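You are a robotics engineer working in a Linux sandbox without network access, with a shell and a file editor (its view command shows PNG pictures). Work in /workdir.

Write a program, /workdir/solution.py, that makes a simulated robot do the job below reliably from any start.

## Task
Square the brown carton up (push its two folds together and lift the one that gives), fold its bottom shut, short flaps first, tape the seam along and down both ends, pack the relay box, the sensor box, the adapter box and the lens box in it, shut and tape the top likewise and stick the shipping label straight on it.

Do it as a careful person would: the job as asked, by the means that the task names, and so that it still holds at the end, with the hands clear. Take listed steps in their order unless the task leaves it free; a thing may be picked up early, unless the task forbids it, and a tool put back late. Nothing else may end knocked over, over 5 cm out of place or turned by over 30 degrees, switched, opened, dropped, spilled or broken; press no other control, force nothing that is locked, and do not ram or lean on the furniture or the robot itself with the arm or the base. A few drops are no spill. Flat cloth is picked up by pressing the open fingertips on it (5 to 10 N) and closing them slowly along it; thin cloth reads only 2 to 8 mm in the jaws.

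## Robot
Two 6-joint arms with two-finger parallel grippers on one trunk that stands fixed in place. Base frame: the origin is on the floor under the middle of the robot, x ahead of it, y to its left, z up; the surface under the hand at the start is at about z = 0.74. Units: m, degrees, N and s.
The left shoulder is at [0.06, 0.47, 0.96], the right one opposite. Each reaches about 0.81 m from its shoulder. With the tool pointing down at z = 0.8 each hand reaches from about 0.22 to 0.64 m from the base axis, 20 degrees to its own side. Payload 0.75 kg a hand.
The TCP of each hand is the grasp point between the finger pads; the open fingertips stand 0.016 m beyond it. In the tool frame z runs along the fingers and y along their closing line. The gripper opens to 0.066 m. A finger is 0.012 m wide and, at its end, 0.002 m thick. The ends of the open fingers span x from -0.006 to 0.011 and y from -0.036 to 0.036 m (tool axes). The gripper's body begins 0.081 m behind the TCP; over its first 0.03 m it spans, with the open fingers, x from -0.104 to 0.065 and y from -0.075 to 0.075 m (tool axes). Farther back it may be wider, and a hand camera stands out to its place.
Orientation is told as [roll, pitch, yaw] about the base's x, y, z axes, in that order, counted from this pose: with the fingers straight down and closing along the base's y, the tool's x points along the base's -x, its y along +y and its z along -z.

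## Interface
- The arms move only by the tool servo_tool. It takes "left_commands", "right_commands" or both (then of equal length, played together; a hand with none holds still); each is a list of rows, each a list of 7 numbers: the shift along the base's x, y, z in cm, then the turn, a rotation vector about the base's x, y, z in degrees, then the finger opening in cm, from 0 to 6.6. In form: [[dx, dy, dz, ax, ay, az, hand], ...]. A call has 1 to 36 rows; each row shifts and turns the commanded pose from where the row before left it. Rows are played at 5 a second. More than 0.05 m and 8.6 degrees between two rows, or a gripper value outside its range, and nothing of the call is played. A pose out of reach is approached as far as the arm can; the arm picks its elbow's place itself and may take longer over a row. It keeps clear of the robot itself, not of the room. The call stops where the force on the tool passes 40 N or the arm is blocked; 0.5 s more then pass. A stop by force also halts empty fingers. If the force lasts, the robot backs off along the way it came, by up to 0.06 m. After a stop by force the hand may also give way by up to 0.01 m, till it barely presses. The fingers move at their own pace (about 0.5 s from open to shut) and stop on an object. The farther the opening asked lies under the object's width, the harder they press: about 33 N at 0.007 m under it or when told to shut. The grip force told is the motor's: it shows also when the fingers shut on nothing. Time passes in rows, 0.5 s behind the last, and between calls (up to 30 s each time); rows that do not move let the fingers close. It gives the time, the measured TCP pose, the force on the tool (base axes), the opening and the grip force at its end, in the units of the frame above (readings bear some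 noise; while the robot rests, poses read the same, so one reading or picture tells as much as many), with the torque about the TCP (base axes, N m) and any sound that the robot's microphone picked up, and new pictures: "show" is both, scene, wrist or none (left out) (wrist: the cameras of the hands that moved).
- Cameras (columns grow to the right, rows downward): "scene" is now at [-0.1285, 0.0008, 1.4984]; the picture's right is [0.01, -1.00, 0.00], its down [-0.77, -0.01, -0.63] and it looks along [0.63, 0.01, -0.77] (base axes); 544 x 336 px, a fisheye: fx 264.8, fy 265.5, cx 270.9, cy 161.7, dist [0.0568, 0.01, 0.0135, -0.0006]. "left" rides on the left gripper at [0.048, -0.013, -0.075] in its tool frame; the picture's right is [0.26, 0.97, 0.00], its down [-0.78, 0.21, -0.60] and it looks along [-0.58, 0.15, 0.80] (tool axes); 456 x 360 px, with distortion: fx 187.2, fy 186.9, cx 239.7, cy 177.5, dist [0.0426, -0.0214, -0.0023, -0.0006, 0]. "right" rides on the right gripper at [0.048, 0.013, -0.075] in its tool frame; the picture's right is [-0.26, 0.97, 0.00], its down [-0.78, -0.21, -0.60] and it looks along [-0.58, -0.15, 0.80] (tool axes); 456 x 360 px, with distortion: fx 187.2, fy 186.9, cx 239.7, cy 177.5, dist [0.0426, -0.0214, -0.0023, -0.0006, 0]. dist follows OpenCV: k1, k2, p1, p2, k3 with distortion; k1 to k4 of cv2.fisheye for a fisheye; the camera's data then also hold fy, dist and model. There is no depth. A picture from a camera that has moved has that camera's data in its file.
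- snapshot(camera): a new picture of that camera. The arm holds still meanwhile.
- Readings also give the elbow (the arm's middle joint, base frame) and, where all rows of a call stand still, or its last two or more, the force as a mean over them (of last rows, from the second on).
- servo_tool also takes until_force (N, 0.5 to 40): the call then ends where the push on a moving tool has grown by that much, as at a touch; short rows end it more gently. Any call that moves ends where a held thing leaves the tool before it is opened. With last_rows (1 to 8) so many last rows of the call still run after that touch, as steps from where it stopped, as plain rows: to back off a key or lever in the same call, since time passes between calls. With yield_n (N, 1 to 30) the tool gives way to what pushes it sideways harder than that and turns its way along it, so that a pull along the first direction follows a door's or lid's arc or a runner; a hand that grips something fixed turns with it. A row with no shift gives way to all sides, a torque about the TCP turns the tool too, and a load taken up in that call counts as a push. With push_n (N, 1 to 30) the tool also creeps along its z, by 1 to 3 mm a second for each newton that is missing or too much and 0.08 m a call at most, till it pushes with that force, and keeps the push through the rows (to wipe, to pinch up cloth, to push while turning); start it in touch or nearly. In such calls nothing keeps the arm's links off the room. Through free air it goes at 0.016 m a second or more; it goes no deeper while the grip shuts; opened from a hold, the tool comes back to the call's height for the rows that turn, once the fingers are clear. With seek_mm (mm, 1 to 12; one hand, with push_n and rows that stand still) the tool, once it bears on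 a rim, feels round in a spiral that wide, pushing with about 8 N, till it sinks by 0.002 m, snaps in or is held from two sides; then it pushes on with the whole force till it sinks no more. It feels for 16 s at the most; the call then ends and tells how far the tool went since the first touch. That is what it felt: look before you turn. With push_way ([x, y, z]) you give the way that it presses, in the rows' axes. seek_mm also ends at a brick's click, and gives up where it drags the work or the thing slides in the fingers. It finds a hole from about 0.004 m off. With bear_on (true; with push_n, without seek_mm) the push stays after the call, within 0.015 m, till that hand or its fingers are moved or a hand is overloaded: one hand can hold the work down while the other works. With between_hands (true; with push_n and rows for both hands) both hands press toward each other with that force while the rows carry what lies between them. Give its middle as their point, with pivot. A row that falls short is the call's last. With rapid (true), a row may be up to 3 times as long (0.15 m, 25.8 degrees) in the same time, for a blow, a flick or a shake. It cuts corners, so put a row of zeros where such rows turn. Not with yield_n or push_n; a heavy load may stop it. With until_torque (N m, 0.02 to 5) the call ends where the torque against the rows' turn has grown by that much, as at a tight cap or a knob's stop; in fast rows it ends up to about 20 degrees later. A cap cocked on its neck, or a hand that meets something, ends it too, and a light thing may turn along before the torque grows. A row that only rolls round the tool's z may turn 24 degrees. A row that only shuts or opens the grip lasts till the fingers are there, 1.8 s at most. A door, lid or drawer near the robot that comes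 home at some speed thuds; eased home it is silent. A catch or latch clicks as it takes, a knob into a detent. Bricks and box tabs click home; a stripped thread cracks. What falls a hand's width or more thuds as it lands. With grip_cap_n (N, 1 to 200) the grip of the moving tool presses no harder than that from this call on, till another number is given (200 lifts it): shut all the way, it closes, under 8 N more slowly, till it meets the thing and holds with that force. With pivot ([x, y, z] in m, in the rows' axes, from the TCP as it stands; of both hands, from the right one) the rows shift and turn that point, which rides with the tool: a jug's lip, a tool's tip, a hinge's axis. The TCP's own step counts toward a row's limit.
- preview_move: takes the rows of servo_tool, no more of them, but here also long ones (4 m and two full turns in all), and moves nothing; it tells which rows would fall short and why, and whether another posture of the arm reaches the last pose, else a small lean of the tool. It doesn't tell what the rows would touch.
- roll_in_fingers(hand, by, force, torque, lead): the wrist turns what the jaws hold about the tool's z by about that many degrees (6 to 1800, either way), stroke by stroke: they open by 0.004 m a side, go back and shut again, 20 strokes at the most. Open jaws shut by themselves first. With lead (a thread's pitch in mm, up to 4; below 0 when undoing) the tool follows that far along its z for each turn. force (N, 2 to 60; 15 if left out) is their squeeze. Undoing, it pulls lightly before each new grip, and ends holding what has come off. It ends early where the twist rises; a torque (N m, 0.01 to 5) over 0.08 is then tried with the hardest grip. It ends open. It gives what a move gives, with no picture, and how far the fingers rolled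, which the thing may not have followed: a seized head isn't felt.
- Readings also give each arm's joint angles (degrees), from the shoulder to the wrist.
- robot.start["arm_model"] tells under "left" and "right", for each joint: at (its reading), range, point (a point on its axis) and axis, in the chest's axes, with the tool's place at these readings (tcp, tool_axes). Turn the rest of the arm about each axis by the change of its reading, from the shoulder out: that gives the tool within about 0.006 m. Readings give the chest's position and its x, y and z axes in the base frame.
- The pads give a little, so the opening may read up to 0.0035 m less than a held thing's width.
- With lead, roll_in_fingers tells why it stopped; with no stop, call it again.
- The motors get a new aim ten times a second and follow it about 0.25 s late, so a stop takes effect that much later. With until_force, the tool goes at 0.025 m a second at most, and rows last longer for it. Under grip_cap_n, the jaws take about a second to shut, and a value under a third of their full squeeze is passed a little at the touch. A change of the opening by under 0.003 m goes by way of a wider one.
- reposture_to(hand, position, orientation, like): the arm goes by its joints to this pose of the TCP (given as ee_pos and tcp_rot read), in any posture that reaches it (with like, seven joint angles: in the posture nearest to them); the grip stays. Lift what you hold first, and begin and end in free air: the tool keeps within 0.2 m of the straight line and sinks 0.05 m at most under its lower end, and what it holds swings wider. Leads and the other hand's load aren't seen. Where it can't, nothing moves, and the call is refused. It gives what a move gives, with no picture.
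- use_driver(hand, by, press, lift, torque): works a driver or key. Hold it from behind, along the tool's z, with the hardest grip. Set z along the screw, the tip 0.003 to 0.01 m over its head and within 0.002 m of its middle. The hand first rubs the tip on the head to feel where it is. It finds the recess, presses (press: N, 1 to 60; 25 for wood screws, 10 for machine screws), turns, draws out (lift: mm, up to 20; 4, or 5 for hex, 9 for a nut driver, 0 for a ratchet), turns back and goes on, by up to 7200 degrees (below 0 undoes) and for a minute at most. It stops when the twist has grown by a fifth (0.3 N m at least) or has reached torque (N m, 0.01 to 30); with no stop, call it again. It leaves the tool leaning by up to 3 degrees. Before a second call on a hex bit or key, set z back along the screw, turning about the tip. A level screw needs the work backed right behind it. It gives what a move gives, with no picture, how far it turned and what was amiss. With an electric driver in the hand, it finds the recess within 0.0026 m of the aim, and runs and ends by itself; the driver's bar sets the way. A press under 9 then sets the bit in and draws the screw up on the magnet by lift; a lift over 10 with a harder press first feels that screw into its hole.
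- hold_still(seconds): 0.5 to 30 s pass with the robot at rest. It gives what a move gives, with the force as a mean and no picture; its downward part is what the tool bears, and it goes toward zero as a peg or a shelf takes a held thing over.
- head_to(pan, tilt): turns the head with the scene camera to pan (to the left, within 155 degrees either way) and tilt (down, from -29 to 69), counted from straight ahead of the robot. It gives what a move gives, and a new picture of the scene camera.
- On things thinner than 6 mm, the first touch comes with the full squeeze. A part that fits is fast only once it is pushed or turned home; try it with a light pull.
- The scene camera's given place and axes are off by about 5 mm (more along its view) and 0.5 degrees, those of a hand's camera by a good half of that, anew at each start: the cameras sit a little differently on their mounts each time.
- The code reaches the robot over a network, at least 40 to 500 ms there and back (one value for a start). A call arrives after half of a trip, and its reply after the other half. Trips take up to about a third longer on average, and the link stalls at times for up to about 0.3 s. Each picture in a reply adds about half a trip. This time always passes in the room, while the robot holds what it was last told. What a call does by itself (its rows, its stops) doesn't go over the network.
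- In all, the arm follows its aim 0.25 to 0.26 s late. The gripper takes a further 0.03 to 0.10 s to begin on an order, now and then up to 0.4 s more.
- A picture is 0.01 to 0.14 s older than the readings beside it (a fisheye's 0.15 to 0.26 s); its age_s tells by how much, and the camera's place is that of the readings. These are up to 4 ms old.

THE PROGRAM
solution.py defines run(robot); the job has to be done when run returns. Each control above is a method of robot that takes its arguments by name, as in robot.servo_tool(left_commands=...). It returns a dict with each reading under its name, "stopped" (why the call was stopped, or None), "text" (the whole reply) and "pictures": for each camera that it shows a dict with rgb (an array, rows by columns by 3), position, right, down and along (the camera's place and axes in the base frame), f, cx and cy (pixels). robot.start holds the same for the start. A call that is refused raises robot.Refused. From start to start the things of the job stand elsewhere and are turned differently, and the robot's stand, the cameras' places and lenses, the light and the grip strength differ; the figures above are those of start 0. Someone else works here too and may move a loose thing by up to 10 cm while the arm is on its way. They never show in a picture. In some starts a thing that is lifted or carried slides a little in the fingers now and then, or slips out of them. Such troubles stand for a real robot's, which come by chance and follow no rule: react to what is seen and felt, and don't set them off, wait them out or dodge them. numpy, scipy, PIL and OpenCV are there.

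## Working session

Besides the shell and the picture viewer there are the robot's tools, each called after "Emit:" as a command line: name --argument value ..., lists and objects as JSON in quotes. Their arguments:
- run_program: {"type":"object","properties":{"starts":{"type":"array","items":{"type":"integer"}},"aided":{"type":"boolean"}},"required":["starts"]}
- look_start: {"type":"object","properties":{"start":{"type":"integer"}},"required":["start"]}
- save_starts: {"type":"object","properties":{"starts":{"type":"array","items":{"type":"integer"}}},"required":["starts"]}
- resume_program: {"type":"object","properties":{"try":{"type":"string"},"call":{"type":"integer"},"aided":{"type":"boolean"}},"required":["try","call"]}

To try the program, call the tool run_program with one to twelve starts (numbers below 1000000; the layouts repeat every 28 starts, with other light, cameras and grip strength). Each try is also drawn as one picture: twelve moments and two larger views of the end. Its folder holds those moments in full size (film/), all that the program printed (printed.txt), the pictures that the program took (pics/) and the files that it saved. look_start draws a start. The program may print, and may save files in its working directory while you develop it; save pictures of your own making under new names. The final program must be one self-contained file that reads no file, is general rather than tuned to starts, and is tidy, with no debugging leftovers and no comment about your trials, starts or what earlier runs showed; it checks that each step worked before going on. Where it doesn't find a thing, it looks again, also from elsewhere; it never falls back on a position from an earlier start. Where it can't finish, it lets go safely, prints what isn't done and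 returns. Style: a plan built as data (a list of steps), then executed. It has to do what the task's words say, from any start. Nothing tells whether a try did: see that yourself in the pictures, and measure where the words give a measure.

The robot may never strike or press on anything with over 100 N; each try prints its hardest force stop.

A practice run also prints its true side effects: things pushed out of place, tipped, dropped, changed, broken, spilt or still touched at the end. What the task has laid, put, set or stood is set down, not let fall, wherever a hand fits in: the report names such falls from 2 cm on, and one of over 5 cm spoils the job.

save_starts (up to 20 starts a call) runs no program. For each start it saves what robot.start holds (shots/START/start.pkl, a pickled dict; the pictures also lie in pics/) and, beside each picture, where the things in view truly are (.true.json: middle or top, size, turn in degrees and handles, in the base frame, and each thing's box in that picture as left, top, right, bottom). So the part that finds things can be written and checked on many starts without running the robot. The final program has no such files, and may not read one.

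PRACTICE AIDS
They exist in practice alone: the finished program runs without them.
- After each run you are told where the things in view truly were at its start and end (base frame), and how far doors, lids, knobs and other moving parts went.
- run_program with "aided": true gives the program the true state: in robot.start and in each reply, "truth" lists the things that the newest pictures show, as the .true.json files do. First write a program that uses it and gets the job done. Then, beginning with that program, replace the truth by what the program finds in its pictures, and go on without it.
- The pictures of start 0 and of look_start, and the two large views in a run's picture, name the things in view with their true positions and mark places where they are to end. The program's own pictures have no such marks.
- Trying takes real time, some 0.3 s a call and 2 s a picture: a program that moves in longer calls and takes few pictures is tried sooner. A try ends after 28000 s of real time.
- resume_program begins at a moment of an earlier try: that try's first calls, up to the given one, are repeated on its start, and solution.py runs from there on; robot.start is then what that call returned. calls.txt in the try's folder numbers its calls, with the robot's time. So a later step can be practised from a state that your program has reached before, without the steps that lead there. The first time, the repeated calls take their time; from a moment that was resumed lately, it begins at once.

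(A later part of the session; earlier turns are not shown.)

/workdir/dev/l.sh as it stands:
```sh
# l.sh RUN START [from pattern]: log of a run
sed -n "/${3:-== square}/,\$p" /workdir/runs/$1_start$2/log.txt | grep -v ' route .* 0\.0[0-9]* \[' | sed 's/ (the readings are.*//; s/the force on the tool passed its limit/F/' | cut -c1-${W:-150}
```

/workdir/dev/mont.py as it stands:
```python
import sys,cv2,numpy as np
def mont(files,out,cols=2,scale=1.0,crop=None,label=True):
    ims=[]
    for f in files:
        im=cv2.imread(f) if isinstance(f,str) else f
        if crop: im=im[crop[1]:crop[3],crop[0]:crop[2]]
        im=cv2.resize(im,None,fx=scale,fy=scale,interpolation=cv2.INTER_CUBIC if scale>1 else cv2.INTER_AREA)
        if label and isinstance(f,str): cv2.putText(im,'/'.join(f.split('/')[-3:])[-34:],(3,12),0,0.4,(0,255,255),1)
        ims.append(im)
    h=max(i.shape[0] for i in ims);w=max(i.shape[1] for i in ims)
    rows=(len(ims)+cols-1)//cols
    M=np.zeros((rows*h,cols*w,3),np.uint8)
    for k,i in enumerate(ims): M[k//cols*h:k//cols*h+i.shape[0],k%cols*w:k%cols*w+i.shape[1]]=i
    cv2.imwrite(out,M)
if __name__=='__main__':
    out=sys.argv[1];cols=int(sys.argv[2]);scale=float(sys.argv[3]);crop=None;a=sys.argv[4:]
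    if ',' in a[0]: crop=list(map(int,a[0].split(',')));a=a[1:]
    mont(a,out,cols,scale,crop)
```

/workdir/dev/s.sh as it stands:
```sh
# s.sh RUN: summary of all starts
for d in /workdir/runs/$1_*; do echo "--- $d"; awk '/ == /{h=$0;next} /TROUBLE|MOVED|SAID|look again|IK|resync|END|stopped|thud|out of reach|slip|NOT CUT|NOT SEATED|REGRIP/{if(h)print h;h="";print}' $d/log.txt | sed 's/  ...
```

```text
truly, at the start (base frame, m): brown carton middle [0.435, 0.021, 0.742], turned -84.0 degrees; relay box middle [0.492, 0.213, 0.755], turned 8.0 degrees; brown carton inside top [0.391, 0.017, 0.818], turned -84.0 degrees; sensor box middle [0.328, 0.209, 0.756], turned 31.0 degrees; adapter box middle [0.617, 0.133, 0.757], turned -72.0 degrees; lens box middle [0.599, 0.224, 0.762], turned 1.0 degrees; shipping label middle [0.63, -0.112, 0.815], turned -79.0 degrees; brown carton front bottom flap middle [0.347, 0.012, 0.742], turned to 0.0 degrees (shut 90.0, open 0.0); brown carton left bottom flap middle [0.348, 0.043, 0.748], turned to 0.0 degrees (shut 90.0, open 0.0); brown carton back bottom flap middle [0.362, -0.137, 0.751], turned to 0.0 degrees (shut 90.0, open 0.0); brown carton left wall middle [0.432, 0.051, 0.748], turned to 2.0 degrees (shut 90.0, open 0.0); brown carton back wall middle [0.45, -0.128, 0.751], turned to 178.0 degrees (shut 90.0, open 0.0); brown carton left top flap middle [0.517, 0.059, 0.748], turned to 0.0 degrees (shut 90.0, open 0.0); brown carton front top flap middle [0.524, 0.03, 0.742], turned to 0.0 degrees (shut 90.0, open 0.0); brown carton back top flap middle [0.538, -0.12, 0.751], turned to 0.0 degrees (shut 90.0, open 0.0)
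truly, at the end (base frame, m): brown carton middle [0.38, 0.11, 0.792], turned -71.0 degrees; shipping label middle [0.284, 0.061, 0.845], turned 18.0 degrees; brown carton right top flap middle [0.33, 0.024, 0.839], turned to 90.0 degrees (shut 90.0, open 0.0); brown carton right wall middle [0.341, -0.013, 0.792], turned to 92.2 degrees (shut 90.0, open 0.0); brown carton back top flap middle [0.269, 0.079, 0.843], turned to 90.3 degrees (shut 90.0, open 0.0); brown carton front top flap middle [0.344, 0.098, 0.843], turned to 90.3 degrees (shut 90.0, open 0.0); brown carton back wall middle [0.233, 0.066, 0.792], turned to 87.8 degrees (shut 90.0, open 0.0); brown carton left top flap middle [0.283, 0.153, 0.839], turned to 90.0 degrees (shut 90.0, open 0.0); brown carton left wall middle [0.272, 0.189, 0.792], turned to 92.2 degrees (shut 90.0, open 0.0); red tape gun middle [0.478, -0.302, 0.769], turned 8.0 degrees; label feeder middle [0.656, -0.107, 0.777], turned -79.0 degrees
truly, parts that move: brown carton front bottom flap turns from 90 (shut) to 0 (open) degrees: 0 at the start, 0 to 90.3 on the way, 90 at the end; brown carton left bottom flap turns from 90 (shut) to 0 (open) degrees: 0 at the start, 0 to 137.8 on the way, 89.7 at the end; brown carton back bottom flap turns from 90 (shut) to 0 (open) degrees: 0 at the start, 0 to 90.3 on the way, 90 at the end; brown carton left wall turns from 90 (shut) to 0 (open) degrees: 2 at the start, 2 to 135 on the way, 92.2 at the end; brown carton back wall turns from 90 (shut) to 0 (open) degrees: 178 at the start, 45 to 178 on the way, 87.8 at the end; brown carton left top flap turns from 90 (shut) to 0 (open) degrees: 0 at the start, 0 to 119.6 on the way, 90 at the end; brown carton front top flap turns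 from 90 (shut) to 0 (open) degrees: 0 at the start, -64.5 to 90.3 on the way, 90.3 at the end; brown carton back top flap turns from 90 (shut) to 0 (open) degrees: 0 at the start, -62 to 90.3 on the way, 90.3 at the end
The carton is packed, taped and labelled.

start 60: the program ran to its end; ended at 1056 s after 447 calls; force stops 0; side effects: none; picture: runs/054_start60/film.png
truly, at the start (base frame, m): brown carton middle [0.345, 0.023, 0.742], turned -81.0 degrees; relay box middle [0.482, 0.182, 0.755], turned 3.0 degrees; brown carton inside top [0.301, 0.016, 0.818], turned -81.0 degrees; sensor box middle [0.356, 0.232, 0.756], turned 0.0 degrees; adapter box middle [0.606, 0.094, 0.757], turned -72.0 degrees; lens box middle [0.643, 0.211, 0.762], turned 10.0 degrees; shipping label middle [0.659, -0.119, 0.815], turned -70.0 degrees; brown carton left top flap middle [0.425, 0.066, 0.748], turned to 0.0 degrees (shut 90.0, open 0.0); brown carton back bottom flap middle [0.28, -0.139, 0.751], turned to 0.0 degrees (shut 90.0, open 0.0); brown carton left wall middle [0.341, 0.053, 0.748], turned to 2.0 degrees (shut 90.0, open 0.0); brown carton back wall middle [0.368, -0.125, 0.751], turned to 178.0 degrees (shut 90.0, open 0.0); brown carton front bottom flap middle [0.257, 0.009, 0.742], turned to 0.0 degrees (shut 90.0, open 0.0); brown carton left bottom flap middle [0.257, 0.04, 0.748], turned to 0.0 degrees (shut 90.0, open 0.0); brown carton front top flap middle [0.433, 0.036, 0.742], turned to 0.0 degrees (shut 90.0, open 0.0); brown carton back top flap middle [0.456, -0.112, 0.751], turned to 0.0 degrees (shut 90.0, open 0.0); red tape gun middle [0.451, -0.302, 0.769], turned 9.0 degrees
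truly, at the end (base frame, m): brown carton middle [0.401, 0.115, 0.792], turned -71.0 degrees; shipping label middle [0.305, 0.066, 0.845], turned 18.0 degrees; brown carton right top flap middle [0.352, 0.028, 0.839], turned to 90.0 degrees (shut 90.0, open 0.0); brown carton right wall middle [0.363, -0.008, 0.792], turned to 92.2 degrees (shut 90.0, open 0.0); brown carton back top flap middle [0.29, 0.083, 0.843], turned to 90.3 degrees (shut 90.0, open 0.0); brown carton front top flap middle [0.365, 0.103, 0.843], turned to 90.3 degrees (shut 90.0, open 0.0); brown carton back wall middle [0.254, 0.07, 0.792], turned to 87.8 degrees (shut 90.0, open 0.0); brown carton left top flap middle [0.304, 0.157, 0.839], turned to 90.0 degrees (shut 90.0, open 0.0); brown carton left wall middle [0.292, 0.193, 0.792], turned to 92.2 degrees (shut 90.0, open 0.0); red tape gun middle [0.45, -0.305, 0.769], turned 8.0 degrees; label feeder middle [0.684, -0.11, 0.777], turned -70.0 degrees
truly, parts that move: brown carton left top flap turns from 90 (shut) to 0 (open) degrees: 0 at the start, 0 to 123.5 on the way, 90 at the end; brown carton back bottom flap turns from 90 (shut) to 0 (open) degrees: 0 at the start, -0.1 to 90.3 on the way, 90 at the end; brown carton left wall turns from 90 (shut) to 0 (open) degrees: 2 at the start, 2 to 135 on the way, 92.2 at the end; brown carton back wall turns from 90 (shut) to 0 (open) degrees: 178 at the start, 45 to 178 on the way, 87.8 at the end; brown carton front bottom flap turns from 90 (shut) to 0 (open) degrees: 0 at the start, -0.1 to 90.3 on the way, 90 at the end; brown carton left bottom flap turns from 90 (shut) to 0 (open) degrees: 0 at the start, 0 to 137.3 on the way, 89.7 at the end; brown carton front top flap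 turns from 90 (shut) to 0 (open) degrees: 0 at the start, -63.8 to 90.3 on the way, 90.3 at the end; brown carton back top flap turns from 90 (shut) to 0 (open) degrees: 0 at the start, -60.6 to 90.3 on the way, 90.3 at the end
The carton is packed, taped and labelled.

start 63: the program ran to its end; ended at 976 s after 418 calls; force stops 0; side effects: none; picture: runs/054_start63/film.png
truly, at the start (base frame, m): brown carton middle [0.384, -0.013, 0.742], turned -69.0 degrees; relay box middle [0.468, 0.204, 0.755], turned 10.0 degrees; brown carton inside top [0.343, -0.029, 0.818], turned -69.0 degrees; sensor box middle [0.326, 0.213, 0.756], turned -11.0 degrees; adapter box middle [0.622, 0.082, 0.757], turned -74.0 degrees; lens box middle [0.599, 0.23, 0.762], turned -23.0 degrees; shipping label middle [0.626, -0.057, 0.815], turned -93.0 degrees; brown carton back bottom flap middle [0.355, -0.184, 0.751], turned to 0.0 degrees (shut 90.0, open 0.0); brown carton front bottom flap middle [0.301, -0.044, 0.742], turned to 0.0 degrees (shut 90.0, open 0.0); brown carton back wall middle [0.438, -0.153, 0.751], turned to 178.0 degrees (shut 90.0, open 0.0); brown carton left bottom flap middle [0.294, -0.015, 0.748], turned to 0.0 degrees (shut 90.0, open 0.0); brown carton left wall middle [0.374, 0.015, 0.748], turned to 2.0 degrees (shut 90.0, open 0.0); brown carton left top flap middle [0.453, 0.046, 0.748], turned to 0.0 degrees (shut 90.0, open 0.0); brown carton back top flap middle [0.521, -0.121, 0.751], turned to 0.0 degrees (shut 90.0, open 0.0); brown carton front top flap middle [0.467, 0.019, 0.742], turned to 0.0 degrees (shut 90.0, open 0.0); red tape gun middle [0.53, -0.293, 0.769], turned 13.0 degrees
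truly, at the end (base frame, m): brown carton middle [0.402, 0.107, 0.792], turned -72.0 degrees; shipping label middle [0.306, 0.057, 0.845], turned 19.0 degrees; brown carton right top flap middle [0.351, 0.021, 0.839], turned to 90.0 degrees (shut 90.0, open 0.0); brown carton right wall middle [0.362, -0.016, 0.792], turned to 92.1 degrees (shut 90.0, open 0.0); brown carton back top flap middle [0.291, 0.076, 0.843], turned to 90.3 degrees (shut 90.0, open 0.0); brown carton front top flap middle [0.366, 0.095, 0.843], turned to 90.3 degrees (shut 90.0, open 0.0); brown carton back wall middle [0.255, 0.064, 0.792], turned to 88.0 degrees (shut 90.0, open 0.0); brown carton left top flap middle [0.305, 0.151, 0.839], turned to 90.0 degrees (shut 90.0, open 0.0); brown carton left wall middle [0.295, 0.187, 0.792], turned to 92.0 degrees (shut 90.0, open 0.0); red tape gun middle [0.529, -0.297, 0.769], turned 14.0 degrees; label feeder middle [0.652, -0.059, 0.777], turned -93.0 degrees
truly, parts that move: brown carton back bottom flap turns from 90 (shut) to 0 (open) degrees: 0 at the start, 0 to 90.3 on the way, 90 at the end; brown carton front bottom flap turns from 90 (shut) to 0 (open) degrees: 0 at the start, 0 to 90.3 on the way, 90 at the end; brown carton back wall turns from 90 (shut) to 0 (open) degrees: 178 at the start, 45 to 178 on the way, 88 at the end; brown carton left bottom flap turns from 90 (shut) to 0 (open) degrees: 0 at the start, 0 to 137.1 on the way, 89.7 at the end; brown carton left wall turns from 90 (shut) to 0 (open) degrees: 2 at the start, 2 to 135 on the way, 92 at the end; brown carton left top flap turns from 90 (shut) to 0 (open) degrees: 0 at the start, 0 to 119.8 on the way, 90 at the end; brown carton back top flap turns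 from 90 (shut) to 0 (open) degrees: 0 at the start, -61.1 to 90.3 on the way, 90.3 at the end; brown carton front top flap turns from 90 (shut) to 0 (open) degrees: 0 at the start, -62.8 to 90.3 on the way, 90.3 at the end
The carton is packed, taped and labelled.

start 64: the program ran to its end; ended at 998 s after 467 calls; force stops 0; side effects: ship label is still touched; picture: runs/054_start64/film.png
truly, at the start (base frame, m): relay box middle [0.481, 0.235, 0.755], turned 7.0 degrees; brown carton inside top [0.375, 0.046, 0.818], turned -113.0 degrees; sensor box middle [0.313, 0.198, 0.756], turned 7.0 degrees; adapter box middle [0.632, 0.083, 0.757], turned -107.0 degrees; lens box middle [0.654, 0.177, 0.762], turned -7.0 degrees; shipping label middle [0.61, -0.066, 0.815], turned -85.0 degrees; brown carton back bottom flap middle [0.275, -0.075, 0.751], turned to 0.0 degrees (shut 90.0, open 0.0); brown carton back wall middle [0.357, -0.11, 0.751], turned to 178.0 degrees (shut 90.0, open 0.0); brown carton front bottom flap middle [0.334, 0.063, 0.742], turned to 0.0 degrees (shut 90.0, open 0.0); brown carton back top flap middle [0.438, -0.144, 0.751], turned to 0.0 degrees (shut 90.0, open 0.0); brown carton left bottom flap middle [0.349, 0.089, 0.748], turned to 0.0 degrees (shut 90.0, open 0.0); brown carton left wall middle [0.427, 0.056, 0.748], turned to 2.0 degrees (shut 90.0, open 0.0); brown carton front top flap middle [0.497, -0.007, 0.742], turned to 0.0 degrees (shut 90.0, open 0.0); brown carton left top flap middle [0.505, 0.023, 0.748], turned to 0.0 degrees (shut 90.0, open 0.0); red tape gun middle [0.453, -0.309, 0.769], turned 7.0 degrees; label feeder middle [0.636, -0.064, 0.777], turned -85.0 degrees
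truly, at the end (base frame, m): brown carton middle [0.409, 0.112, 0.792], turned -70.0 degrees; relay box middle [0.361, 0.136, 0.762], turned -71.0 degrees; brown carton inside top [0.337, 0.086, 0.748], turned -70.0 degrees; sensor box middle [0.292, 0.116, 0.763], turned -71.0 degrees; adapter box middle [0.32, 0.023, 0.764], turned -70.0 degrees; lens box middle [0.38, 0.044, 0.77], turned 110.0 degrees; shipping label middle [0.548, -0.085, 1.053], turned -85.0 degrees; brown carton left top flap middle [0.311, 0.152, 0.839], turned to 90.0 degrees (shut 90.0, open 0.0); brown carton left wall middle [0.299, 0.189, 0.792], turned to 92.1 degrees (shut 90.0, open 0.0); brown carton right top flap middle [0.361, 0.024, 0.839], turned to 90.0 degrees (shut 90.0, open 0.0); brown carton front top flap middle [0.373, 0.099, 0.843], turned to 90.3 degrees (shut 90.0, open 0.0); brown carton right wall middle [0.373, -0.012, 0.792], turned to 92.1 degrees (shut 90.0, open 0.0); brown carton back top flap middle [0.299, 0.078, 0.843], turned to 90.3 degrees (shut 90.0, open 0.0); label feeder middle [0.636, -0.064, 0.777], turned -85.0 degrees; brown carton left bottom flap middle [0.311, 0.152, 0.745], turned to 89.7 degrees (shut 90.0, open 0.0); brown carton back wall middle [0.263, 0.065, 0.792], turned to 87.9 degrees (shut 90.0, open 0.0)
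truly, parts that move: brown carton back bottom flap turns from 90 (shut) to 0 (open) degrees: 0 at the start, -0.6 to 90.3 on the way, 90 at the end; brown carton back wall turns from 90 (shut) to 0 (open) degrees: 178 at the start, 45 to 178 on the way, 87.9 at the end; brown carton front bottom flap turns from 90 (shut) to 0 (open) degrees: 0 at the start, 0 to 90.3 on the way, 90 at the end; brown carton back top flap turns from 90 (shut) to 0 (open) degrees: 0 at the start, -62.1 to 90.3 on the way, 90.3 at the end; brown carton left bottom flap turns from 90 (shut) to 0 (open) degrees: 0 at the start, 0 to 137.1 on the way, 89.7 at the end; brown carton left wall turns from 90 (shut) to 0 (open) degrees: 2 at the start, 2 to 135 on the way, 92.1 at the end; brown carton front top flap turns from 90 (shut) to 0 (open) degrees: 0 at the start, -63.7 to 90.3 on the way, 90.3 at the end; brown carton left top flap turns from 90 (shut) to 0 (open) degrees: 0 at the start, 0 to 116.8 on the way, 90 at the end
Failed: stick the label on

start 65: the program ran to its end; ended at 978 s after 423 calls; force stops 0; side effects: none; picture: runs/054_start65/film.png
truly, at the start (base frame, m): brown carton middle [0.377, 0.022, 0.742], turned -77.0 degrees; relay box middle [0.49, 0.222, 0.755], turned 8.0 degrees; brown carton inside top [0.333, 0.011, 0.818], turned -77.0 degrees; sensor box middle [0.309, 0.203, 0.756], turned 8.0 degrees; adapter box middle [0.557, 0.122, 0.757], turned -63.0 degrees; lens box middle [0.652, 0.203, 0.762], turned 20.0 degrees; shipping label middle [0.619, -0.11, 0.815], turned -69.0 degrees; brown carton back bottom flap middle [0.325, -0.145, 0.751], turned to 0.0 degrees (shut 90.0, open 0.0); brown carton front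 bottom flap middle [0.29, 0.001, 0.742], turned to 0.0 degrees (shut 90.0, open 0.0); brown carton left bottom flap middle [0.287, 0.031, 0.748], turned to 0.0 degrees (shut 90.0, open 0.0); brown carton back wall middle [0.412, -0.124, 0.751], turned to 178.0 degrees (shut 90.0, open 0.0); brown carton left wall middle [0.37, 0.051, 0.748], turned to 2.0 degrees (shut 90.0, open 0.0); brown carton back top flap middle [0.498, -0.103, 0.751], turned to 0.0 degrees (shut 90.0, open 0.0); brown carton left top flap middle [0.452, 0.071, 0.748], turned to 0.0 degrees (shut 90.0, open 0.0); brown carton front top flap middle [0.463, 0.043, 0.742], turned to 0.0 degrees (shut 90.0, open 0.0); red tape gun middle [0.501, -0.289, 0.769], turned 4.0 degrees
truly, at the end (base frame, m): brown carton middle [0.407, 0.109, 0.792], turned -71.0 degrees; shipping label middle [0.315, 0.059, 0.845], turned 18.0 degrees; brown carton right top flap middle [0.357, 0.022, 0.839], turned to 90.0 degrees (shut 90.0, open 0.0); brown carton right wall middle [0.368, -0.014, 0.792], turned to 91.7 degrees (shut 90.0, open 0.0); brown carton back top flap middle [0.297, 0.077, 0.843], turned to 90.3 degrees (shut 90.0, open 0.0); brown carton front top flap middle [0.371, 0.097, 0.843], turned to 90.3 degrees (shut 90.0, open 0.0); brown carton back wall middle [0.26, 0.064, 0.792], turned to 88.3 degrees (shut 90.0, open 0.0); brown carton left top flap middle [0.311, 0.151, 0.839], turned to 90.0 degrees (shut 90.0, open 0.0); brown carton left wall middle [0.3, 0.188, 0.792], turned to 91.7 degrees (shut 90.0, open 0.0); red tape gun middle [0.499, -0.288, 0.769], turned 3.0 degrees; label feeder middle [0.643, -0.101, 0.777], turned -69.0 degrees
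truly, parts that move: brown carton back bottom flap turns from 90 (shut) to 0 (open) degrees: 0 at the start, 0 to 90.3 on the way, 90 at the end; brown carton front bottom flap turns from 90 (shut) to 0 (open) degrees: 0 at the start, 0 to 90.3 on the way, 90 at the end; brown carton left bottom flap turns from 90 (shut) to 0 (open) degrees: 0 at the start, 0 to 134.6 on the way, 89.7 at the end; brown carton back wall turns from 90 (shut) to 0 (open) degrees: 178 at the start, 45 to 178 on the way, 88.3 at the end; brown carton left wall turns from 90 (shut) to 0 (open) degrees: 2 at the start, 2 to 135 on the way, 91.7 at the end; brown carton back top flap turns from 90 (shut) to 0 (open) degrees: 0 at the start, -62 to 90.3 on the way, 90.3 at the end; brown carton left top flap turns from 90 (shut) to 0 (open) degrees: 0 at the start, 0 to 120 on the way, 90 at the end; brown carton front top flap turns from 90 (shut) to 0 (open) degrees: 0 at the start, -64.1 to 90.3 on the way, 90.3 at the end
The carton is packed, taped and labelled.

start 67: the program ran to its end; ended at 1083 s after 448 calls; force stops 0; side effects: none; picture: runs/054_start67/film.png
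truly, at the start (base frame, m): relay box middle [0.49, 0.22, 0.755], turned 7.0 degrees; brown carton inside top [0.36, -0.003, 0.818], turned -98.0 degrees; sensor box middle [0.326, 0.218, 0.756], turned -4.0 degrees; adapter box middle [0.642, 0.08, 0.757], turned -81.0 degrees; lens box middle [0.607, 0.162, 0.762], turned 3.0 degrees; shipping label middle [0.604, -0.097, 0.815], turned -107.0 degrees; brown carton back bottom flap middle [0.294, -0.145, 0.751], turned to 0.0 degrees (shut 90.0, open 0.0); brown carton back wall middle [0.382, -0.157, 0.751], turned to 178.0 degrees (shut 90.0, open 0.0); brown carton back top flap middle [0.47, -0.17, 0.751], turned to 0.0 degrees (shut 90.0, open 0.0); brown carton front bottom flap middle [0.316, 0.004, 0.742], turned to 0.0 degrees (shut 90.0, open 0.0); brown carton left bottom flap middle [0.324, 0.033, 0.748], turned to 0.0 degrees (shut 90.0, open 0.0); brown carton left wall middle [0.408, 0.021, 0.748], turned to 2.0 degrees (shut 90.0, open 0.0); brown carton front top flap middle [0.492, -0.022, 0.742], turned to 0.0 degrees (shut 90.0, open 0.0); brown carton left top flap middle [0.492, 0.008, 0.748], turned to 0.0 degrees (shut 90.0, open 0.0); red tape gun middle [0.525, -0.286, 0.769], turned 5.0 degrees; label feeder middle [0.629, -0.105, 0.777], turned -107.0 degrees
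truly, at the end (base frame, m): brown carton middle [0.401, 0.111, 0.792], turned -70.0 degrees; shipping label middle [0.311, 0.057, 0.845], turned 21.0 degrees; brown carton right top flap middle [0.353, 0.023, 0.839], turned to 90.0 degrees (shut 90.0, open 0.0); brown carton right wall middle [0.365, -0.014, 0.792], turned to 92.0 degrees (shut 90.0, open 0.0); brown carton back top flap middle [0.291, 0.076, 0.843], turned to 90.3 degrees (shut 90.0, open 0.0); brown carton front top flap middle [0.366, 0.097, 0.843], turned to 90.2 degrees (shut 90.0, open 0.0); brown carton back wall middle [0.255, 0.063, 0.792], turned to 88.0 degrees (shut 90.0, open 0.0); brown carton left top flap middle [0.303, 0.151, 0.839], turned to 90.0 degrees (shut 90.0, open 0.0); brown carton left wall middle [0.291, 0.187, 0.792], turned to 92.0 degrees (shut 90.0, open 0.0); label feeder middle [0.629, -0.105, 0.777], turned -107.0 degrees; red tape gun middle [0.527, -0.285, 0.769], turned 5.0 degrees
truly, parts that move: brown carton back bottom flap turns from 90 (shut) to 0 (open) degrees: 0 at the start, 0 to 90.3 on the way, 90 at the end; brown carton back wall turns from 90 (shut) to 0 (open) degrees: 178 at the start, 45 to 178 on the way, 88 at the end; brown carton back top flap turns from 90 (shut) to 0 (open) degrees: 0 at the start, -59.9 to 90.3 on the way, 90.3 at the end; brown carton front bottom flap turns from 90 (shut) to 0 (open) degrees: 0 at the start, 0 to 90.3 on the way, 90 at the end; brown carton left bottom flap turns from 90 (shut) to 0 (open) degrees: 0 at the start, 0 to 135.8 on the way, 89.7 at the end; brown carton left wall turns from 90 (shut) to 0 (open) degrees: 2 at the start, 2 to 135 on the way, 92 at the end; brown carton front top flap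 turns from 90 (shut) to 0 (open) degrees: 0 at the start, -64.2 to 90.3 on the way, 90.2 at the end; brown carton left top flap turns from 90 (shut) to 0 (open) degrees: 0 at the start, 0 to 121.3 on the way, 90 at the end
The carton is packed, taped and labelled.

start 69: the program ran to its end; ended at 921 s after 419 calls; force stops 0; side effects: none; picture: runs/054_start69/film.png
truly, at the start (base frame, m): brown carton middle [0.393, -0.01, 0.742], turned -106.0 degrees; relay box middle [0.492, 0.216, 0.755], turned -7.0 degrees; brown carton inside top [0.35, 0.003, 0.818], turned -106.0 degrees; sensor box middle [0.349, 0.227, 0.756], turned 7.0 degrees; adapter box middle [0.62, 0.094, 0.757], turned -114.0 degrees; lens box middle [0.628, 0.215, 0.762], turned -10.0 degrees; shipping label middle [0.621, -0.07, 0.815], turned -104.0 degrees; brown carton back bottom flap middle [0.266, -0.128, 0.751], turned to 0.0 degrees (shut 90.0, open 0.0); brown carton front bottom flap middle [0.308, 0.015, 0.742], turned to 0.0 degrees (shut 90.0, open 0.0); brown carton back wall middle [0.351, -0.153, 0.751], turned to 178.0 degrees (shut 90.0, open 0.0); brown carton left bottom flap middle [0.32, 0.043, 0.748], turned to 0.0 degrees (shut 90.0, open 0.0); brown carton left wall middle [0.402, 0.019, 0.748], turned to 2.0 degrees (shut 90.0, open 0.0); brown carton back top flap middle [0.436, -0.179, 0.751], turned to 0.0 degrees (shut 90.0, open 0.0); brown carton left top flap middle [0.483, -0.005, 0.748], turned to 0.0 degrees (shut 90.0, open 0.0); brown carton front top flap middle [0.478, -0.035, 0.742], turned to 0.0 degrees (shut 90.0, open 0.0); red tape gun middle [0.468, -0.29, 0.769], turned 3.0 degrees
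truly, at the end (base frame, m): brown carton middle [0.406, 0.116, 0.792], turned -69.0 degrees; shipping label middle [0.317, 0.067, 0.845], turned 21.0 degrees; brown carton right top flap middle [0.359, 0.028, 0.839], turned to 90.0 degrees (shut 90.0, open 0.0); brown carton right wall middle [0.371, -0.008, 0.792], turned to 92.2 degrees (shut 90.0, open 0.0); brown carton back top flap middle [0.296, 0.081, 0.843], turned to 90.3 degrees (shut 90.0, open 0.0); brown carton front top flap middle [0.371, 0.103, 0.843], turned to 90.3 degrees (shut 90.0, open 0.0); brown carton back wall middle [0.261, 0.067, 0.792], turned to 87.8 degrees (shut 90.0, open 0.0); brown carton left top flap middle [0.308, 0.156, 0.839], turned to 90.0 degrees (shut 90.0, open 0.0); brown carton left wall middle [0.296, 0.192, 0.792], turned to 92.2 degrees (shut 90.0, open 0.0); red tape gun middle [0.486, -0.289, 0.769], turned -4.0 degrees; label feeder middle [0.646, -0.076, 0.777], turned -103.0 degrees
truly, parts that move: brown carton back bottom flap turns from 90 (shut) to 0 (open) degrees: 0 at the start, -0.4 to 90.3 on the way, 90 at the end; brown carton front bottom flap turns from 90 (shut) to 0 (open) degrees: 0 at the start, 0 to 90.3 on the way, 90 at the end; brown carton back wall turns from 90 (shut) to 0 (open) degrees: 178 at the start, 45 to 178 on the way, 87.8 at the end; brown carton left bottom flap turns from 90 (shut) to 0 (open) degrees: 0 at the start, 0 to 135.7 on the way, 89.7 at the end; brown carton left wall turns from 90 (shut) to 0 (open) degrees: 2 at the start, 2 to 135 on the way, 92.2 at the end; brown carton back top flap turns from 90 (shut) to 0 (open) degrees: 0 at the start, -59.8 to 90.3 on the way, 90.3 at the end; brown carton left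 top flap turns from 90 (shut) to 0 (open) degrees: 0 at the start, 0 to 121.6 on the way, 90 at the end; brown carton front top flap turns from 90 (shut) to 0 (open) degrees: 0 at the start, -62.1 to 90.3 on the way, 90.3 at the end
The carton is packed, taped and labelled.

start 72: the program ran to its end; ended at 331 s after 123 calls; force stops 0; side effects: none; picture: runs/054_start72/film.png
truly, at the start (base frame, m): relay box middle [0.465, 0.231, 0.755], turned 0.0 degrees; brown carton inside top [0.394, 0.018, 0.818], turned -118.0 degrees; sensor box middle [0.311, 0.225, 0.756], turned 22.0 degrees; adapter box middle [0.615, 0.098, 0.757], turned -100.0 degrees; lens box middle [0.632, 0.215, 0.762], turned 11.0 degrees; shipping label middle [0.65, -0.138, 0.815], turned -93.0 degrees; brown carton back bottom flap middle [0.283, -0.092, 0.751], turned to 0.0 degrees (shut 90.0, open 0.0); brown carton back wall middle [0.361, -0.135, 0.751], turned to 178.0 degrees (shut 90.0, open 0.0); brown carton front bottom flap middle [0.355, 0.039, 0.742], turned to 0.0 degrees (shut 90.0, open 0.0); brown carton left bottom flap middle [0.373, 0.064, 0.748], turned to 0.0 degrees (shut 90.0, open 0.0); brown carton left wall middle [0.447, 0.024, 0.748], turned to 2.0 degrees (shut 90.0, open 0.0); brown carton back top flap middle [0.44, -0.177, 0.751], turned to 0.0 degrees (shut 90.0, open 0.0); brown carton front top flap middle [0.511, -0.045, 0.742], turned to 0.0 degrees (shut 90.0, open 0.0); brown carton left top flap middle [0.522, -0.017, 0.748], turned to 0.0 degrees (shut 90.0, open 0.0); red tape gun middle [0.459, -0.313, 0.769], turned 5.0 degrees
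truly, at the end (base frame, m): brown carton middle [0.302, -0.047, 0.866], turned -90.0 degrees; relay box middle [0.465, 0.231, 0.755], turned 0.0 degrees; brown carton inside top [0.379, -0.047, 0.911], turned -90.0 degrees; sensor box middle [0.311, 0.225, 0.756], turned 22.0 degrees; adapter box middle [0.615, 0.098, 0.757], turned -100.0 degrees; lens box middle [0.632, 0.215, 0.762], turned 11.0 degrees; shipping label middle [0.65, -0.138, 0.815], turned -93.0 degrees; brown carton left bottom flap middle [0.38, 0.024, 0.914], turned to 88.7 degrees (shut 90.0, open 0.0); brown carton back bottom flap middle [0.425, -0.041, 0.94], turned to 53.2 degrees (shut 90.0, open 0.0); brown carton front bottom flap middle [0.333, -0.047, 0.94], turned to 53.1 degrees (shut 90.0, open 0.0); brown carton left wall middle [0.379, 0.063, 0.866], turned to 92.1 degrees (shut 90.0, open 0.0); brown carton right bottom flap middle [0.377, -0.113, 0.914], turned to 88.7 degrees (shut 90.0, open 0.0); brown carton back wall middle [0.456, -0.041, 0.866], turned to 87.9 degrees (shut 90.0, open 0.0); brown carton left top flap middle [0.379, 0.063, 0.782], turned to -0.0 degrees (shut 90.0, open 0.0); brown carton right wall middle [0.379, -0.151, 0.866], turned to 92.1 degrees (shut 90.0, open 0.0); brown carton back top flap middle [0.455, -0.041, 0.778], turned to 1.2 degrees (shut 90.0, open 0.0)
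truly, parts that move: brown carton back bottom flap turns from 90 (shut) to 0 (open) degrees: 0 at the start, -1.5 to 90.3 on the way, 53.2 at the end; brown carton back wall turns from 90 (shut) to 0 (open) degrees: 178 at the start, 45 to 178 on the way, 87.9 at the end; brown carton front bottom flap turns from 90 (shut) to 0 (open) degrees: 0 at the start, -1.5 to 90.3 on the way, 53.1 at the end; brown carton left bottom flap turns from 90 (shut) to 0 (open) degrees: 0 at the start, 0 to 138.9 on the way, 88.7 at the end; brown carton left wall turns from 90 (shut) to 0 (open) degrees: 2 at the start, 2 to 135 on the way, 92.1 at the end; brown carton back top flap turns from 90 (shut) to 0 (open) degrees: 0 at the start, -1 to 1.5 on the way, 1.2 at the end; brown carton front top flap turns from 90 (shut) to 0 (open) degrees: 0 at the start, 0 to 2.8 on the way, 0.1 at the end; brown carton left top flap turns from 90 (shut) to 0 (open) degrees: 0 at the start, 0 to 0 on the way, -0 at the end
Failed: tape the bottom seam from one end

start 73: the program ran to its end; ended at 996 s after 427 calls; force stops 1, the hardest at 44 N; side effects: none; picture: runs/054_start73/film.png
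truly, at the start (base frame, m): brown carton middle [0.41, 0.03, 0.742], turned -90.0 degrees; relay box middle [0.47, 0.22, 0.755], turned 3.0 degrees; brown carton inside top [0.365, 0.03, 0.818], turned -90.0 degrees; sensor box middle [0.335, 0.22, 0.756], turned -2.0 degrees; adapter box middle [0.605, 0.08, 0.757], turned -86.0 degrees; lens box middle [0.595, 0.21, 0.762], turned -5.0 degrees; shipping label middle [0.635, -0.115, 0.815], turned -90.0 degrees; brown carton back bottom flap middle [0.321, -0.12, 0.751], turned to 0.0 degrees (shut 90.0, open 0.0); brown carton back wall middle [0.41, -0.12, 0.751], turned to 178.0 degrees (shut 90.0, open 0.0); brown carton front bottom flap middle [0.321, 0.03, 0.742], turned to 0.0 degrees (shut 90.0, open 0.0); brown carton left bottom flap middle [0.325, 0.06, 0.748], turned to 0.0 degrees (shut 90.0, open 0.0); brown carton back top flap middle [0.499, -0.12, 0.751], turned to 0.0 degrees (shut 90.0, open 0.0); brown carton left wall middle [0.41, 0.06, 0.748], turned to 2.0 degrees (shut 90.0, open 0.0); brown carton front top flap middle [0.499, 0.03, 0.742], turned to 0.0 degrees (shut 90.0, open 0.0); brown carton left top flap middle [0.495, 0.06, 0.748], turned to 0.0 degrees (shut 90.0, open 0.0); red tape gun middle [0.459, -0.313, 0.769], turned 5.0 degrees
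truly, at the end (base frame, m): brown carton middle [0.43, 0.11, 0.792], turned -72.0 degrees; shipping label middle [0.335, 0.06, 0.845], turned 18.0 degrees; brown carton right top flap middle [0.379, 0.024, 0.839], turned to 90.0 degrees (shut 90.0, open 0.0); brown carton right wall middle [0.39, -0.013, 0.792], turned to 92.2 degrees (shut 90.0, open 0.0); brown carton back top flap middle [0.319, 0.08, 0.843], turned to 90.3 degrees (shut 90.0, open 0.0); brown carton front top flap middle [0.394, 0.098, 0.843], turned to 90.3 degrees (shut 90.0, open 0.0); brown carton back wall middle [0.283, 0.068, 0.792], turned to 87.8 degrees (shut 90.0, open 0.0); brown carton left top flap middle [0.334, 0.154, 0.839], turned to 90.0 degrees (shut 90.0, open 0.0); brown carton left wall middle [0.323, 0.19, 0.792], turned to 92.2 degrees (shut 90.0, open 0.0); red tape gun middle [0.458, -0.314, 0.769], turned 4.0 degrees; label feeder middle [0.661, -0.115, 0.777], turned -90.0 degrees
truly, parts that move: brown carton back bottom flap turns from 90 (shut) to 0 (open) degrees: 0 at the start, -0.3 to 90.3 on the way, 90 at the end; brown carton back wall turns from 90 (shut) to 0 (open) degrees: 178 at the start, 45 to 178 on the way, 87.8 at the end; brown carton front bottom flap turns from 90 (shut) to 0 (open) degrees: 0 at the start, 0 to 90.3 on the way, 90 at the end; brown carton left bottom flap turns from 90 (shut) to 0 (open) degrees: 0 at the start, 0 to 138.3 on the way, 89.7 at the end; brown carton back top flap turns from 90 (shut) to 0 (open) degrees: 0 at the start, -61.1 to 90.3 on the way, 90.3 at the end; brown carton left wall turns from 90 (shut) to 0 (open) degrees: 2 at the start, 2 to 135 on the way, 92.2 at the end; brown carton front top flap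 turns from 90 (shut) to 0 (open) degrees: 0 at the start, -65.5 to 90.3 on the way, 90.3 at the end; brown carton left top flap turns from 90 (shut) to 0 (open) degrees: 0 at the start, 0 to 117.2 on the way, 90 at the end
The carton is packed, taped and labelled.
```

```bash
cd /workdir; sh dev/s.sh 054 | grep -v SAID | cut -c1-130
```

```text
--- /workdir/runs/054_start56
#424 == clear the hands t=1042 21:49:56
#425 END t=1045 21:49:58
--- /workdir/runs/054_start57
#103 == tape the bottom seam from one end t=242 21:25:50
#136 TROUBLE the tape does not run down the end
#173 TROUBLE the tape does not run down the end
#210 TROUBLE the tape does not run down the end
#213 END t=488 21:33:19
--- /workdir/runs/054_start58
#246 == pack the adapter box t=610 21:35:48
#247 look again for adapter box
#403 == take the label t=999 21:47:33
#404 look again for label
#429 == clear the hands t=1056 21:49:41
#430 END t=1059 21:49:43
--- /workdir/runs/054_start59
#415 == clear the hands t=1010 21:49:30
#416 END t=1013 21:49:32
--- /workdir/runs/054_start60
#218 == pack the sensor box t=530 21:34:49
#225   ! ['stopped in row 7 (left hand): the held thing left the tool; the commanded pose is now the measured one']
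#225 TROUBLE stopped in row 7 (left hand): the held thing left the tool
#227 resync left [0.013 1.244] [ 62.  40.  50. -11.  70. 169.] [ 62.  41.  45. -12.  75. 169.]
#236 TROUBLE the sensor box has slipped out
#237   ! ['stopped in row 1 (left hand): the held thing left the tool; the commanded pose is now the measured one']
#263 == pack the adapter box t=622 21:37:19
#264 look again for adapter box
#420 == take the label t=998 21:48:53
#421 look again for label
#446 == clear the hands t=1053 21:50:55
#447 END t=1056 21:50:57
--- /workdir/runs/054_start63
#103 == tape the bottom seam from one end t=241 21:25:53
#125 IK travel right 0.0022 [  19.   32.   52.   -1.   91. -173.]
#156 == tape the bottom seam from the other end t=363 21:29:46
#157 IK travel right 0.0064 [  19.   27.   98.   -1.   49. -173.]
#159 IK right 0.0057 [  19.   28.   99.   -1.   48. -173.]
#160 IK right 0.0053 [  19.   33.  100.   -1.   42. -173.]
#161 IK right 0.0076 [  18.   27.   77.   -1.   65. -173.]
#179 IK travel right 0.0022 [  19.   32.   53.   -1.   90. -173.]
#303 == tape the top seam from one end t=712 21:40:03
#324 IK travel right 0.0022 [  19.   32.   53.   -1.   91. -173.]
#355 == tape the top seam from the other end t=831 21:43:28
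#359 IK right 0.002 [  19.   27.   89.   -1.   55. -173.]
#360 IK right 0.0036 [  18.   28.   77.   -1.   65. -173.]
#379 IK travel right 0.0022 [  19.   32.   53.   -1.   90. -173.]
#417 == clear the hands t=973 21:48:17
#418 END t=976 21:48:19
--- /workdir/runs/054_start64
#108 == tape the bottom seam from one end t=233 21:25:51
#115 REGRIP
#127 REGRIP
#393 == tape the top seam from the other end t=852 21:44:59
#416 NOT CUT
#421 TROUBLE the tape has skipped a piece
#462 == stick the label on t=993 21:49:43
#463 IK travel right 0.2547 [  41.   69.    4.  -92. -103.   83.]
#463 TROUBLE the right hand cannot reach where it has to go
#465 IK travel right 0.2549 [  41.   69.    4.  -92. -103.   83.]
#465 TROUBLE the right hand cannot reach where it has to go
#467 IK travel right 0.2551 [  41.   69.    4.  -92. -103.   83.]
#467 TROUBLE the right hand cannot reach where it has to go
#467 END t=997 21:49:58
--- /workdir/runs/054_start65
#103 == tape the bottom seam from one end t=241 21:25:22
#126 resync right [0.002 4.46 ] [  20.   25.   64.   -1.   86. -159.] [  20.   25.   64.   -1.   86. -163.]
#157 == tape the bottom seam from the other end t=365 21:29:09
#181 resync right [0.001 3.967] [  21.   24.   67.   -2.   84. -159.] [  20.   24.   66.   -1.   85. -163.]
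#224 == pack the sensor box t=519 21:33:35
#235 IK left 0.0024 [ 61.  53.  48. -12.  68. 170.]
#236 IK left 0.0055 [ 61.  57.  50. -12.  62. 170.]
#305 == tape the top seam from one end t=718 21:39:46
#328 resync right [0.001 4.143] [  20.   25.   65.   -2.   85. -159.] [  20.   25.   65.   -1.   85. -163.]
#359 == tape the top seam from the other end t=838 21:43:26
#384 resync right [0.002 3.969] [  21.   25.   65.   -2.   85. -159.] [  20.   25.   66.   -1.   85. -163.]
#422 == clear the hands t=976 21:48:16
#423 END t=978 21:48:18
--- /workdir/runs/054_start67
#44 == square the carton up t=88 21:22:40
#57 IK right 0.0 [  27.   17.  137.   78.   24. -123.]
#238 == draw the lens box near t=587 21:37:00
#243 MOVED lens box
#308 == tape the top seam from one end t=767 21:41:59
#315 REGRIP
#327 REGRIP
#447 == clear the hands t=1080 21:53:14
#448 END t=1083 21:53:16
--- /workdir/runs/054_start69
#418 == clear the hands t=919 21:45:53
#419 END t=921 21:45:55
--- /workdir/runs/054_start72
#0 == calibrate the arms and cameras t=0 21:18:52
#26 resync right [0.015 1.632] [10. 45. 82. 69. 81. 99.] [10. 44. 82. 69. 81. 99.]
#99 == tape the bottom seam from one end t=264 21:25:32
#109   ! ['heard: thud', 'stopped in row 5 (right hand): the held thing left the tool; the commanded pose is now the measured one'
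#109 TROUBLE stopped in row 5 (right hand): the held thing left the tool
#111 look again for tape gun
#115 TROUBLE the tape gun is not to be seen as it should be
#117 look again for tape gun
#121 TROUBLE the tape gun is not to be seen as it should be
#121 IK right 0.0035 [ -4.  33.  30.  18. 121.   4.]
#123 END t=331 21:27:55
--- /workdir/runs/054_start73
#150 == tape the bottom seam from the other end t=356 21:29:16
#156   ! ['stopped in row 4 (right hand): the held thing left the tool; the commanded pose is now the measured one']
#156 TROUBLE stopped in row 4 (right hand): the held thing left the tool
#192 == turn the carton upright t=457 21:32:06
#199   ! ['stopped in row 4 (left hand): F at 44 N
#224 == pack the sensor box t=536 21:34:22
#235 IK left 0.0023 [ 61.  58.  47. -12.  63. 170.]
#236 IK left 0.0025 [ 61.  58.  48. -12.  63. 170.]
#247 == pack the adapter box t=581 21:35:43
#248 look again for adapter box
#426 == clear the hands t=993 21:48:28
#427 END t=996 21:48:30
```

```bash
cd /workdir; W=150 sh dev/l.sh 054 57 'seam from one' | head -24; W=170 sh dev/l.sh 054 72 'seam from one' | head -24;  W=150 sh dev/l.sh 054 64 'make room' | head -14; W=150 sh dev/l.sh 054 73 'seam from the other' | head -14; grep -h 'tape \[' runs/054*/log.txt | awk 'NF<11' | cut -c1-60 | paste - - - -
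```

```text
#103 == tape the bottom seam from one end t=242 21:25:50
#104   see tape gun (563.5 -350.6 769.0 y3.5) q0.92 n90 
#106   see tape gun (563.8 -350.3 769.0 y3.7) q0.91 n74 err [3. 1.] -0
#107   light gap 0.0218 15.4
#110   held [-179.   33.  -10.] g53 tw-0.3 q0.68 gap21.6 [ 3.  3. -5.]
#112   see carton (364.7 -40.9 740.0 y13.8) q0.96 n155 err [4. 5.] 1 bb:90 bt:-0 bw:88 fb:90 lb:90 lt:-0 lw:92 rb:90
#114   held [-179.   33.  -10.] g52 tw0.3 q0.64 gap21.6 [ 3.  5. -2.]
#115    wall [  -3. -121.  -40.] 
#116    press [  -4. -118.  -39.] heard: rip
#118   held [-179.   32.  -11.] g53 tw-1.5 q0.68 gap21.8 [ 5.  1. -2.]
#119   ! ['heard: rip, rip']
#119    middle [-3.  0. 10.] heard: rip, rip
#124   ! ['heard: snap']
#127   held [-180.   32.  -10.] g53 tw-0.4 q0.66 gap21.6 [ 3.  3. -4.]
#132   see tape gun (564.1 -356.2 769.0 y1.7) q0.92 n91 err [3. 1.] -0
#133   see carton (364.3 -39.1 740.0 y14.4) q0.93 n175 err [2. 4.] 0 bb:90 bw:88 fb:90 lb:90 lt:-0 lw:92 rb:90 rw:92
#134   tape [40, 39, 40, 39, 39, 39, 38, 39, 37, 37, 37, 36, 36, 35, 35] 0.4
#136   tape [25, 26, 27, 28, 3] 0.58
#136 TROUBLE the tape does not run down the end
#136   SAID Trouble: the tape does not run down the end.
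#139   see tape gun (564.1 -356.5 769.0 y1.7) q0.92 n91 err [3. 1.] -0
#141   see tape gun (564.4 -355.5 769.0 y2.0) q0.92 n77 err [3. 1.] -0
#142   light gap 0.0218 15.9
#145   held [-178.   32.  -10.] g53 tw-0.3 q0.67 gap21.6 [ 3.  2. -5.]
#99 == tape the bottom seam from one end t=264 21:25:32
#100   see tape gun (619.5 -354.6 769.0 y2.2) q0.94 n97 
#102   see tape gun (619.2 -352.9 769.0 y2.6) q0.88 n84 err [11.  5.] -0
#103   light gap 0.0218 12.0
#106   held [-181.   32.   -8.] g52 tw-0.1 q0.76 gap21.8 [11.  3. -5.]
#108   see carton (386.8 -42.6 740.0 y1.2) q0.92 n163 err [9. 6.] 0 bb:90 bt:1 bw:88 fb:90 lb:90 lt:-0 lw:92 rb:90
#109   ! ['heard: thud', 'stopped in row 5 (right hand): the held thing left the tool; the commanded pose is now the measured one']
#109 TROUBLE stopped in row 5 (right hand): the held thing left the tool
#109   SAID Trouble: stopped in row 5 (right hand): the held thing left the tool.
#111   see tape gun (391.8 -168.3 769.0 y113.6) q0.34 n29 
#111 look again for tape gun
#113   see tape gun (392.1 -167.8 769.0 y113.4) q0.38 n32 
#114   trim right [-3.3 -1.1 -5.2]
#115   see tape gun (634.6 -448.2 769.0 y152.2) q0.15 n10 
#115 TROUBLE the tape gun is not to be seen as it should be
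#115   SAID Trouble: the tape gun is not to be seen as it should be.
#117   see tape gun (390.7 -166.9 769.0 y113.6) q0.28 n24 
#117 look again for tape gun
#119   see tape gun (389.9 -166.3 769.0 y113.7) q0.32 n27 
#121   see tape gun (631.7 -448.8 769.0 y152.6) q0.15 n10 
#121 TROUBLE the tape gun is not to be seen as it should be
#121   SAID Trouble: the tape gun is not to be seen as it should be.
#121 IK right 0.0035 [ -4.  33.  30.  18. 121.   4.]
#123 END t=331 21:27:55
#450 == make room for the label t=970 21:48:58
#453   see carton (382.1 -40.2 740.0 y19.2) q0.93 n131 err [0. 4.] 0 bb:90 bt:90 bw:88 fb:90 ft:90 rb:90 rt:90 rw:92
#455   see carton (337.2 90.2 740.0 y20.0) q0.94 n131 err [0. 4.] -0 bb:90 bt:90 bw:88 fb:90 ft:90 lt:90 rb:90 rt:90 rw:92
#455 == take the label t=982 21:49:19
#456   see label (613.1 -65.3 815.0 y5.4) q0.89 n57 err [3. 1.] 0
#456   label way (20, 15) 0.01
#458   see label (613.2 -65.9 815.0 y4.9) q0.94 n72 err [3. 0.] -0
#458   label way (20, 15) 0.01
#462   left behind 0.0 0 0.0
#462 == stick the label on t=993 21:49:43
#463   see carton (337.2 90.3 740.0 y20.0) q0.96 n133 err [0. 4.] -0 bt:90 ft:90 lt:90 lw:92 rb:90 rt:90 rw:92
#463 IK travel right 0.2547 [  41.   69.    4.  -92. -103.   83.]
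#463 TROUBLE the right hand cannot reach where it has to go
#463   SAID Trouble: the right hand cannot reach where it has to go.
#150 == tape the bottom seam from the other end t=356 21:29:16
#151   see tape gun (606.3 -359.1 769.0 y2.4) q0.94 n90 err [ 5. -1.] -1
#153   see tape gun (606.1 -358.3 769.0 y2.7) q0.91 n73 err [ 4. -1.] -0
#154   light gap 0.0218 8.7
#156   ! ['stopped in row 4 (right hand): the held thing left the tool; the commanded pose is now the measured one']
#156 TROUBLE stopped in row 4 (right hand): the held thing left the tool
#156   SAID Trouble: stopped in row 4 (right hand): the held thing left the tool.
#158   see tape gun (511.0 -468.9 769.0 y16.9) q0.92 n88 err [ 4. -1.] -1
#160   trim right [-0.8 -0.5 -8.3]
#161   see tape gun (510.9 -468.7 769.0 y17.0) q0.92 n80 err [ 4. -1.] -1
#162   light gap 0.0222 9.3
#165   held [-178.   33.  -19.] g48 tw-0.1 q0.64 gap21.8 [ 2. -1. -2.]
#167   trim right [-1.9 -0.3 -4.8]
#168   see carton (375.3 -46.8 740.0 y11.7) q0.88 n163 err [ 3. -4.] 1 bb:90 bw:88 fb:90 ft:1 lb:90 lw:92 rt:-0 rw:92
#141   tape [25, 25, 27, 27, 26] 0.6	#196   tape [22, 23, 24, 26, 26] 0.61	#342   tape [23, 22, 20, 20, 21] 0.6	#397   tape [25, 23, 21, 19, 20] 0.6
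#136   tape [25, 26, 27, 28, 3] 0.58	#173   tape [25, 27, 25, 26, 3] 0.59	#210   tape [24, 25, 25, 27, 4] 0.58	#136   tape [25, 27, 27, 28, 28] 0.57
#191   tape [25, 26, 27, 28, 28] 0.59	#343   tape [25, 24, 22, 21, 21] 0.55	#398   tape [26, 24, 23, 20, 19] 0.56	#132   tape [22, 21, 22, 22, 22] 0.61
#187   tape [19, 20, 21, 20, 20] 0.61	#333   tape [22, 21, 21, 20, 19] 0.59	#388   tape [20, 19, 18, 17, 16] 0.61	#131   tape [23, 23, 24, 24, 24] 0.61
#186   tape [20, 23, 22, 21, 23] 0.61	#360   tape [22, 21, 20, 19, 19] 0.6	#415   tape [20, 20, 19, 18, 15] 0.59	#136   tape [22, 22, 21, 21, 22] 0.59
#190   tape [19, 19, 19, 20, 19] 0.6	#335   tape [22, 21, 21, 19, 19] 0.59	#390   tape [21, 21, 19, 18, 18] 0.6	#165   tape [24, 25, 25, 26, 25] 0.59
#220   tape [24, 25, 24, 24, 26] 0.62	#373   tape [21, 22, 21, 19, 19] 0.59	#450   tape [23, 21, 19, 18, 17] 0.59	#137   tape [18, 19, 20, 22, 21] 0.58
#192   tape [16, 17, 18, 20, 20] 0.6	#339   tape [23, 22, 22, 20, 19] 0.57	#395   tape [21, 19, 19, 17, 17] 0.58	#136   tape [19, 20, 21, 21, 22] 0.61
#191   tape [19, 20, 21, 21, 23] 0.61	#365   tape [25, 24, 21, 21, 20] 0.59	#420   tape [22, 21, 20, 18, 19] 0.6	#135   tape [26, 24, 23, 24, 26] 0.6
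#190   tape [18, 18, 19, 21, 20] 0.62	#336   tape [24, 22, 23, 20, 20] 0.6	#391   tape [24, 25, 23, 20, 19] 0.6	#130   tape [23, 24, 25, 24, 24] 0.58
#192   tape [23, 23, 24, 23, 24] 0.59	#344   tape [22, 21, 20, 20, 19] 0.58	#399   tape [24, 23, 20, 19, 18] 0.58	
```

```bash
cd /workdir; for s in 56 57 58 59 60 63 64 65 67 69 73; do echo $s $(grep -h ' wall \[' runs/054_start$s/log.txt | sed 's/.*-1[12].\. *//; s/\].*//') '|' $(grep -h -B1 ' wall \[' runs/054_start$s/log.txt | grep held | sed 's/.* \(-\?[0-9]*\)\.\]$/\1/'); done; ls runs/054_start72/pics | tail -22 | grep png | xargs; python3 dev/mont.py view/a.png 3 1 $(ls runs/054_start72/pics/*.png | tail -9 | head -6)
```

```text
56 -43. -44. -45. -45. | -1 -0 -0 -1
57 -40. -40. -42. | -2 -2 -2
58 -46. -44. -43. -45. | -1 0 0 -1
59 -45. -44. -45. -45. | 0 -0 -1 -0
60 -43. -43. -42. -43. | -2 -2 -2 -2
63 -41. -43. -43. -43. | -0 -0 0 0
64 -44. -44. -44. -44. -44. | -1 0 -0 -0 -0
65 -44. -45. -44. -43. | 1 1 1 1
67 -44. -43. -43. -43. | 0 -0 0 1
69 -43. -44. -44. -43. | -1 -2 -1 -1
73 -43. -44. -43. -44. | 0 0 1 0
120_scene.png 121_scene.png 123_scene.png 127_right.png 130_scene.png 133_scene.png 135_scene.png 137_right.png 139_scene.png 141_scene.png 143_right.png
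```

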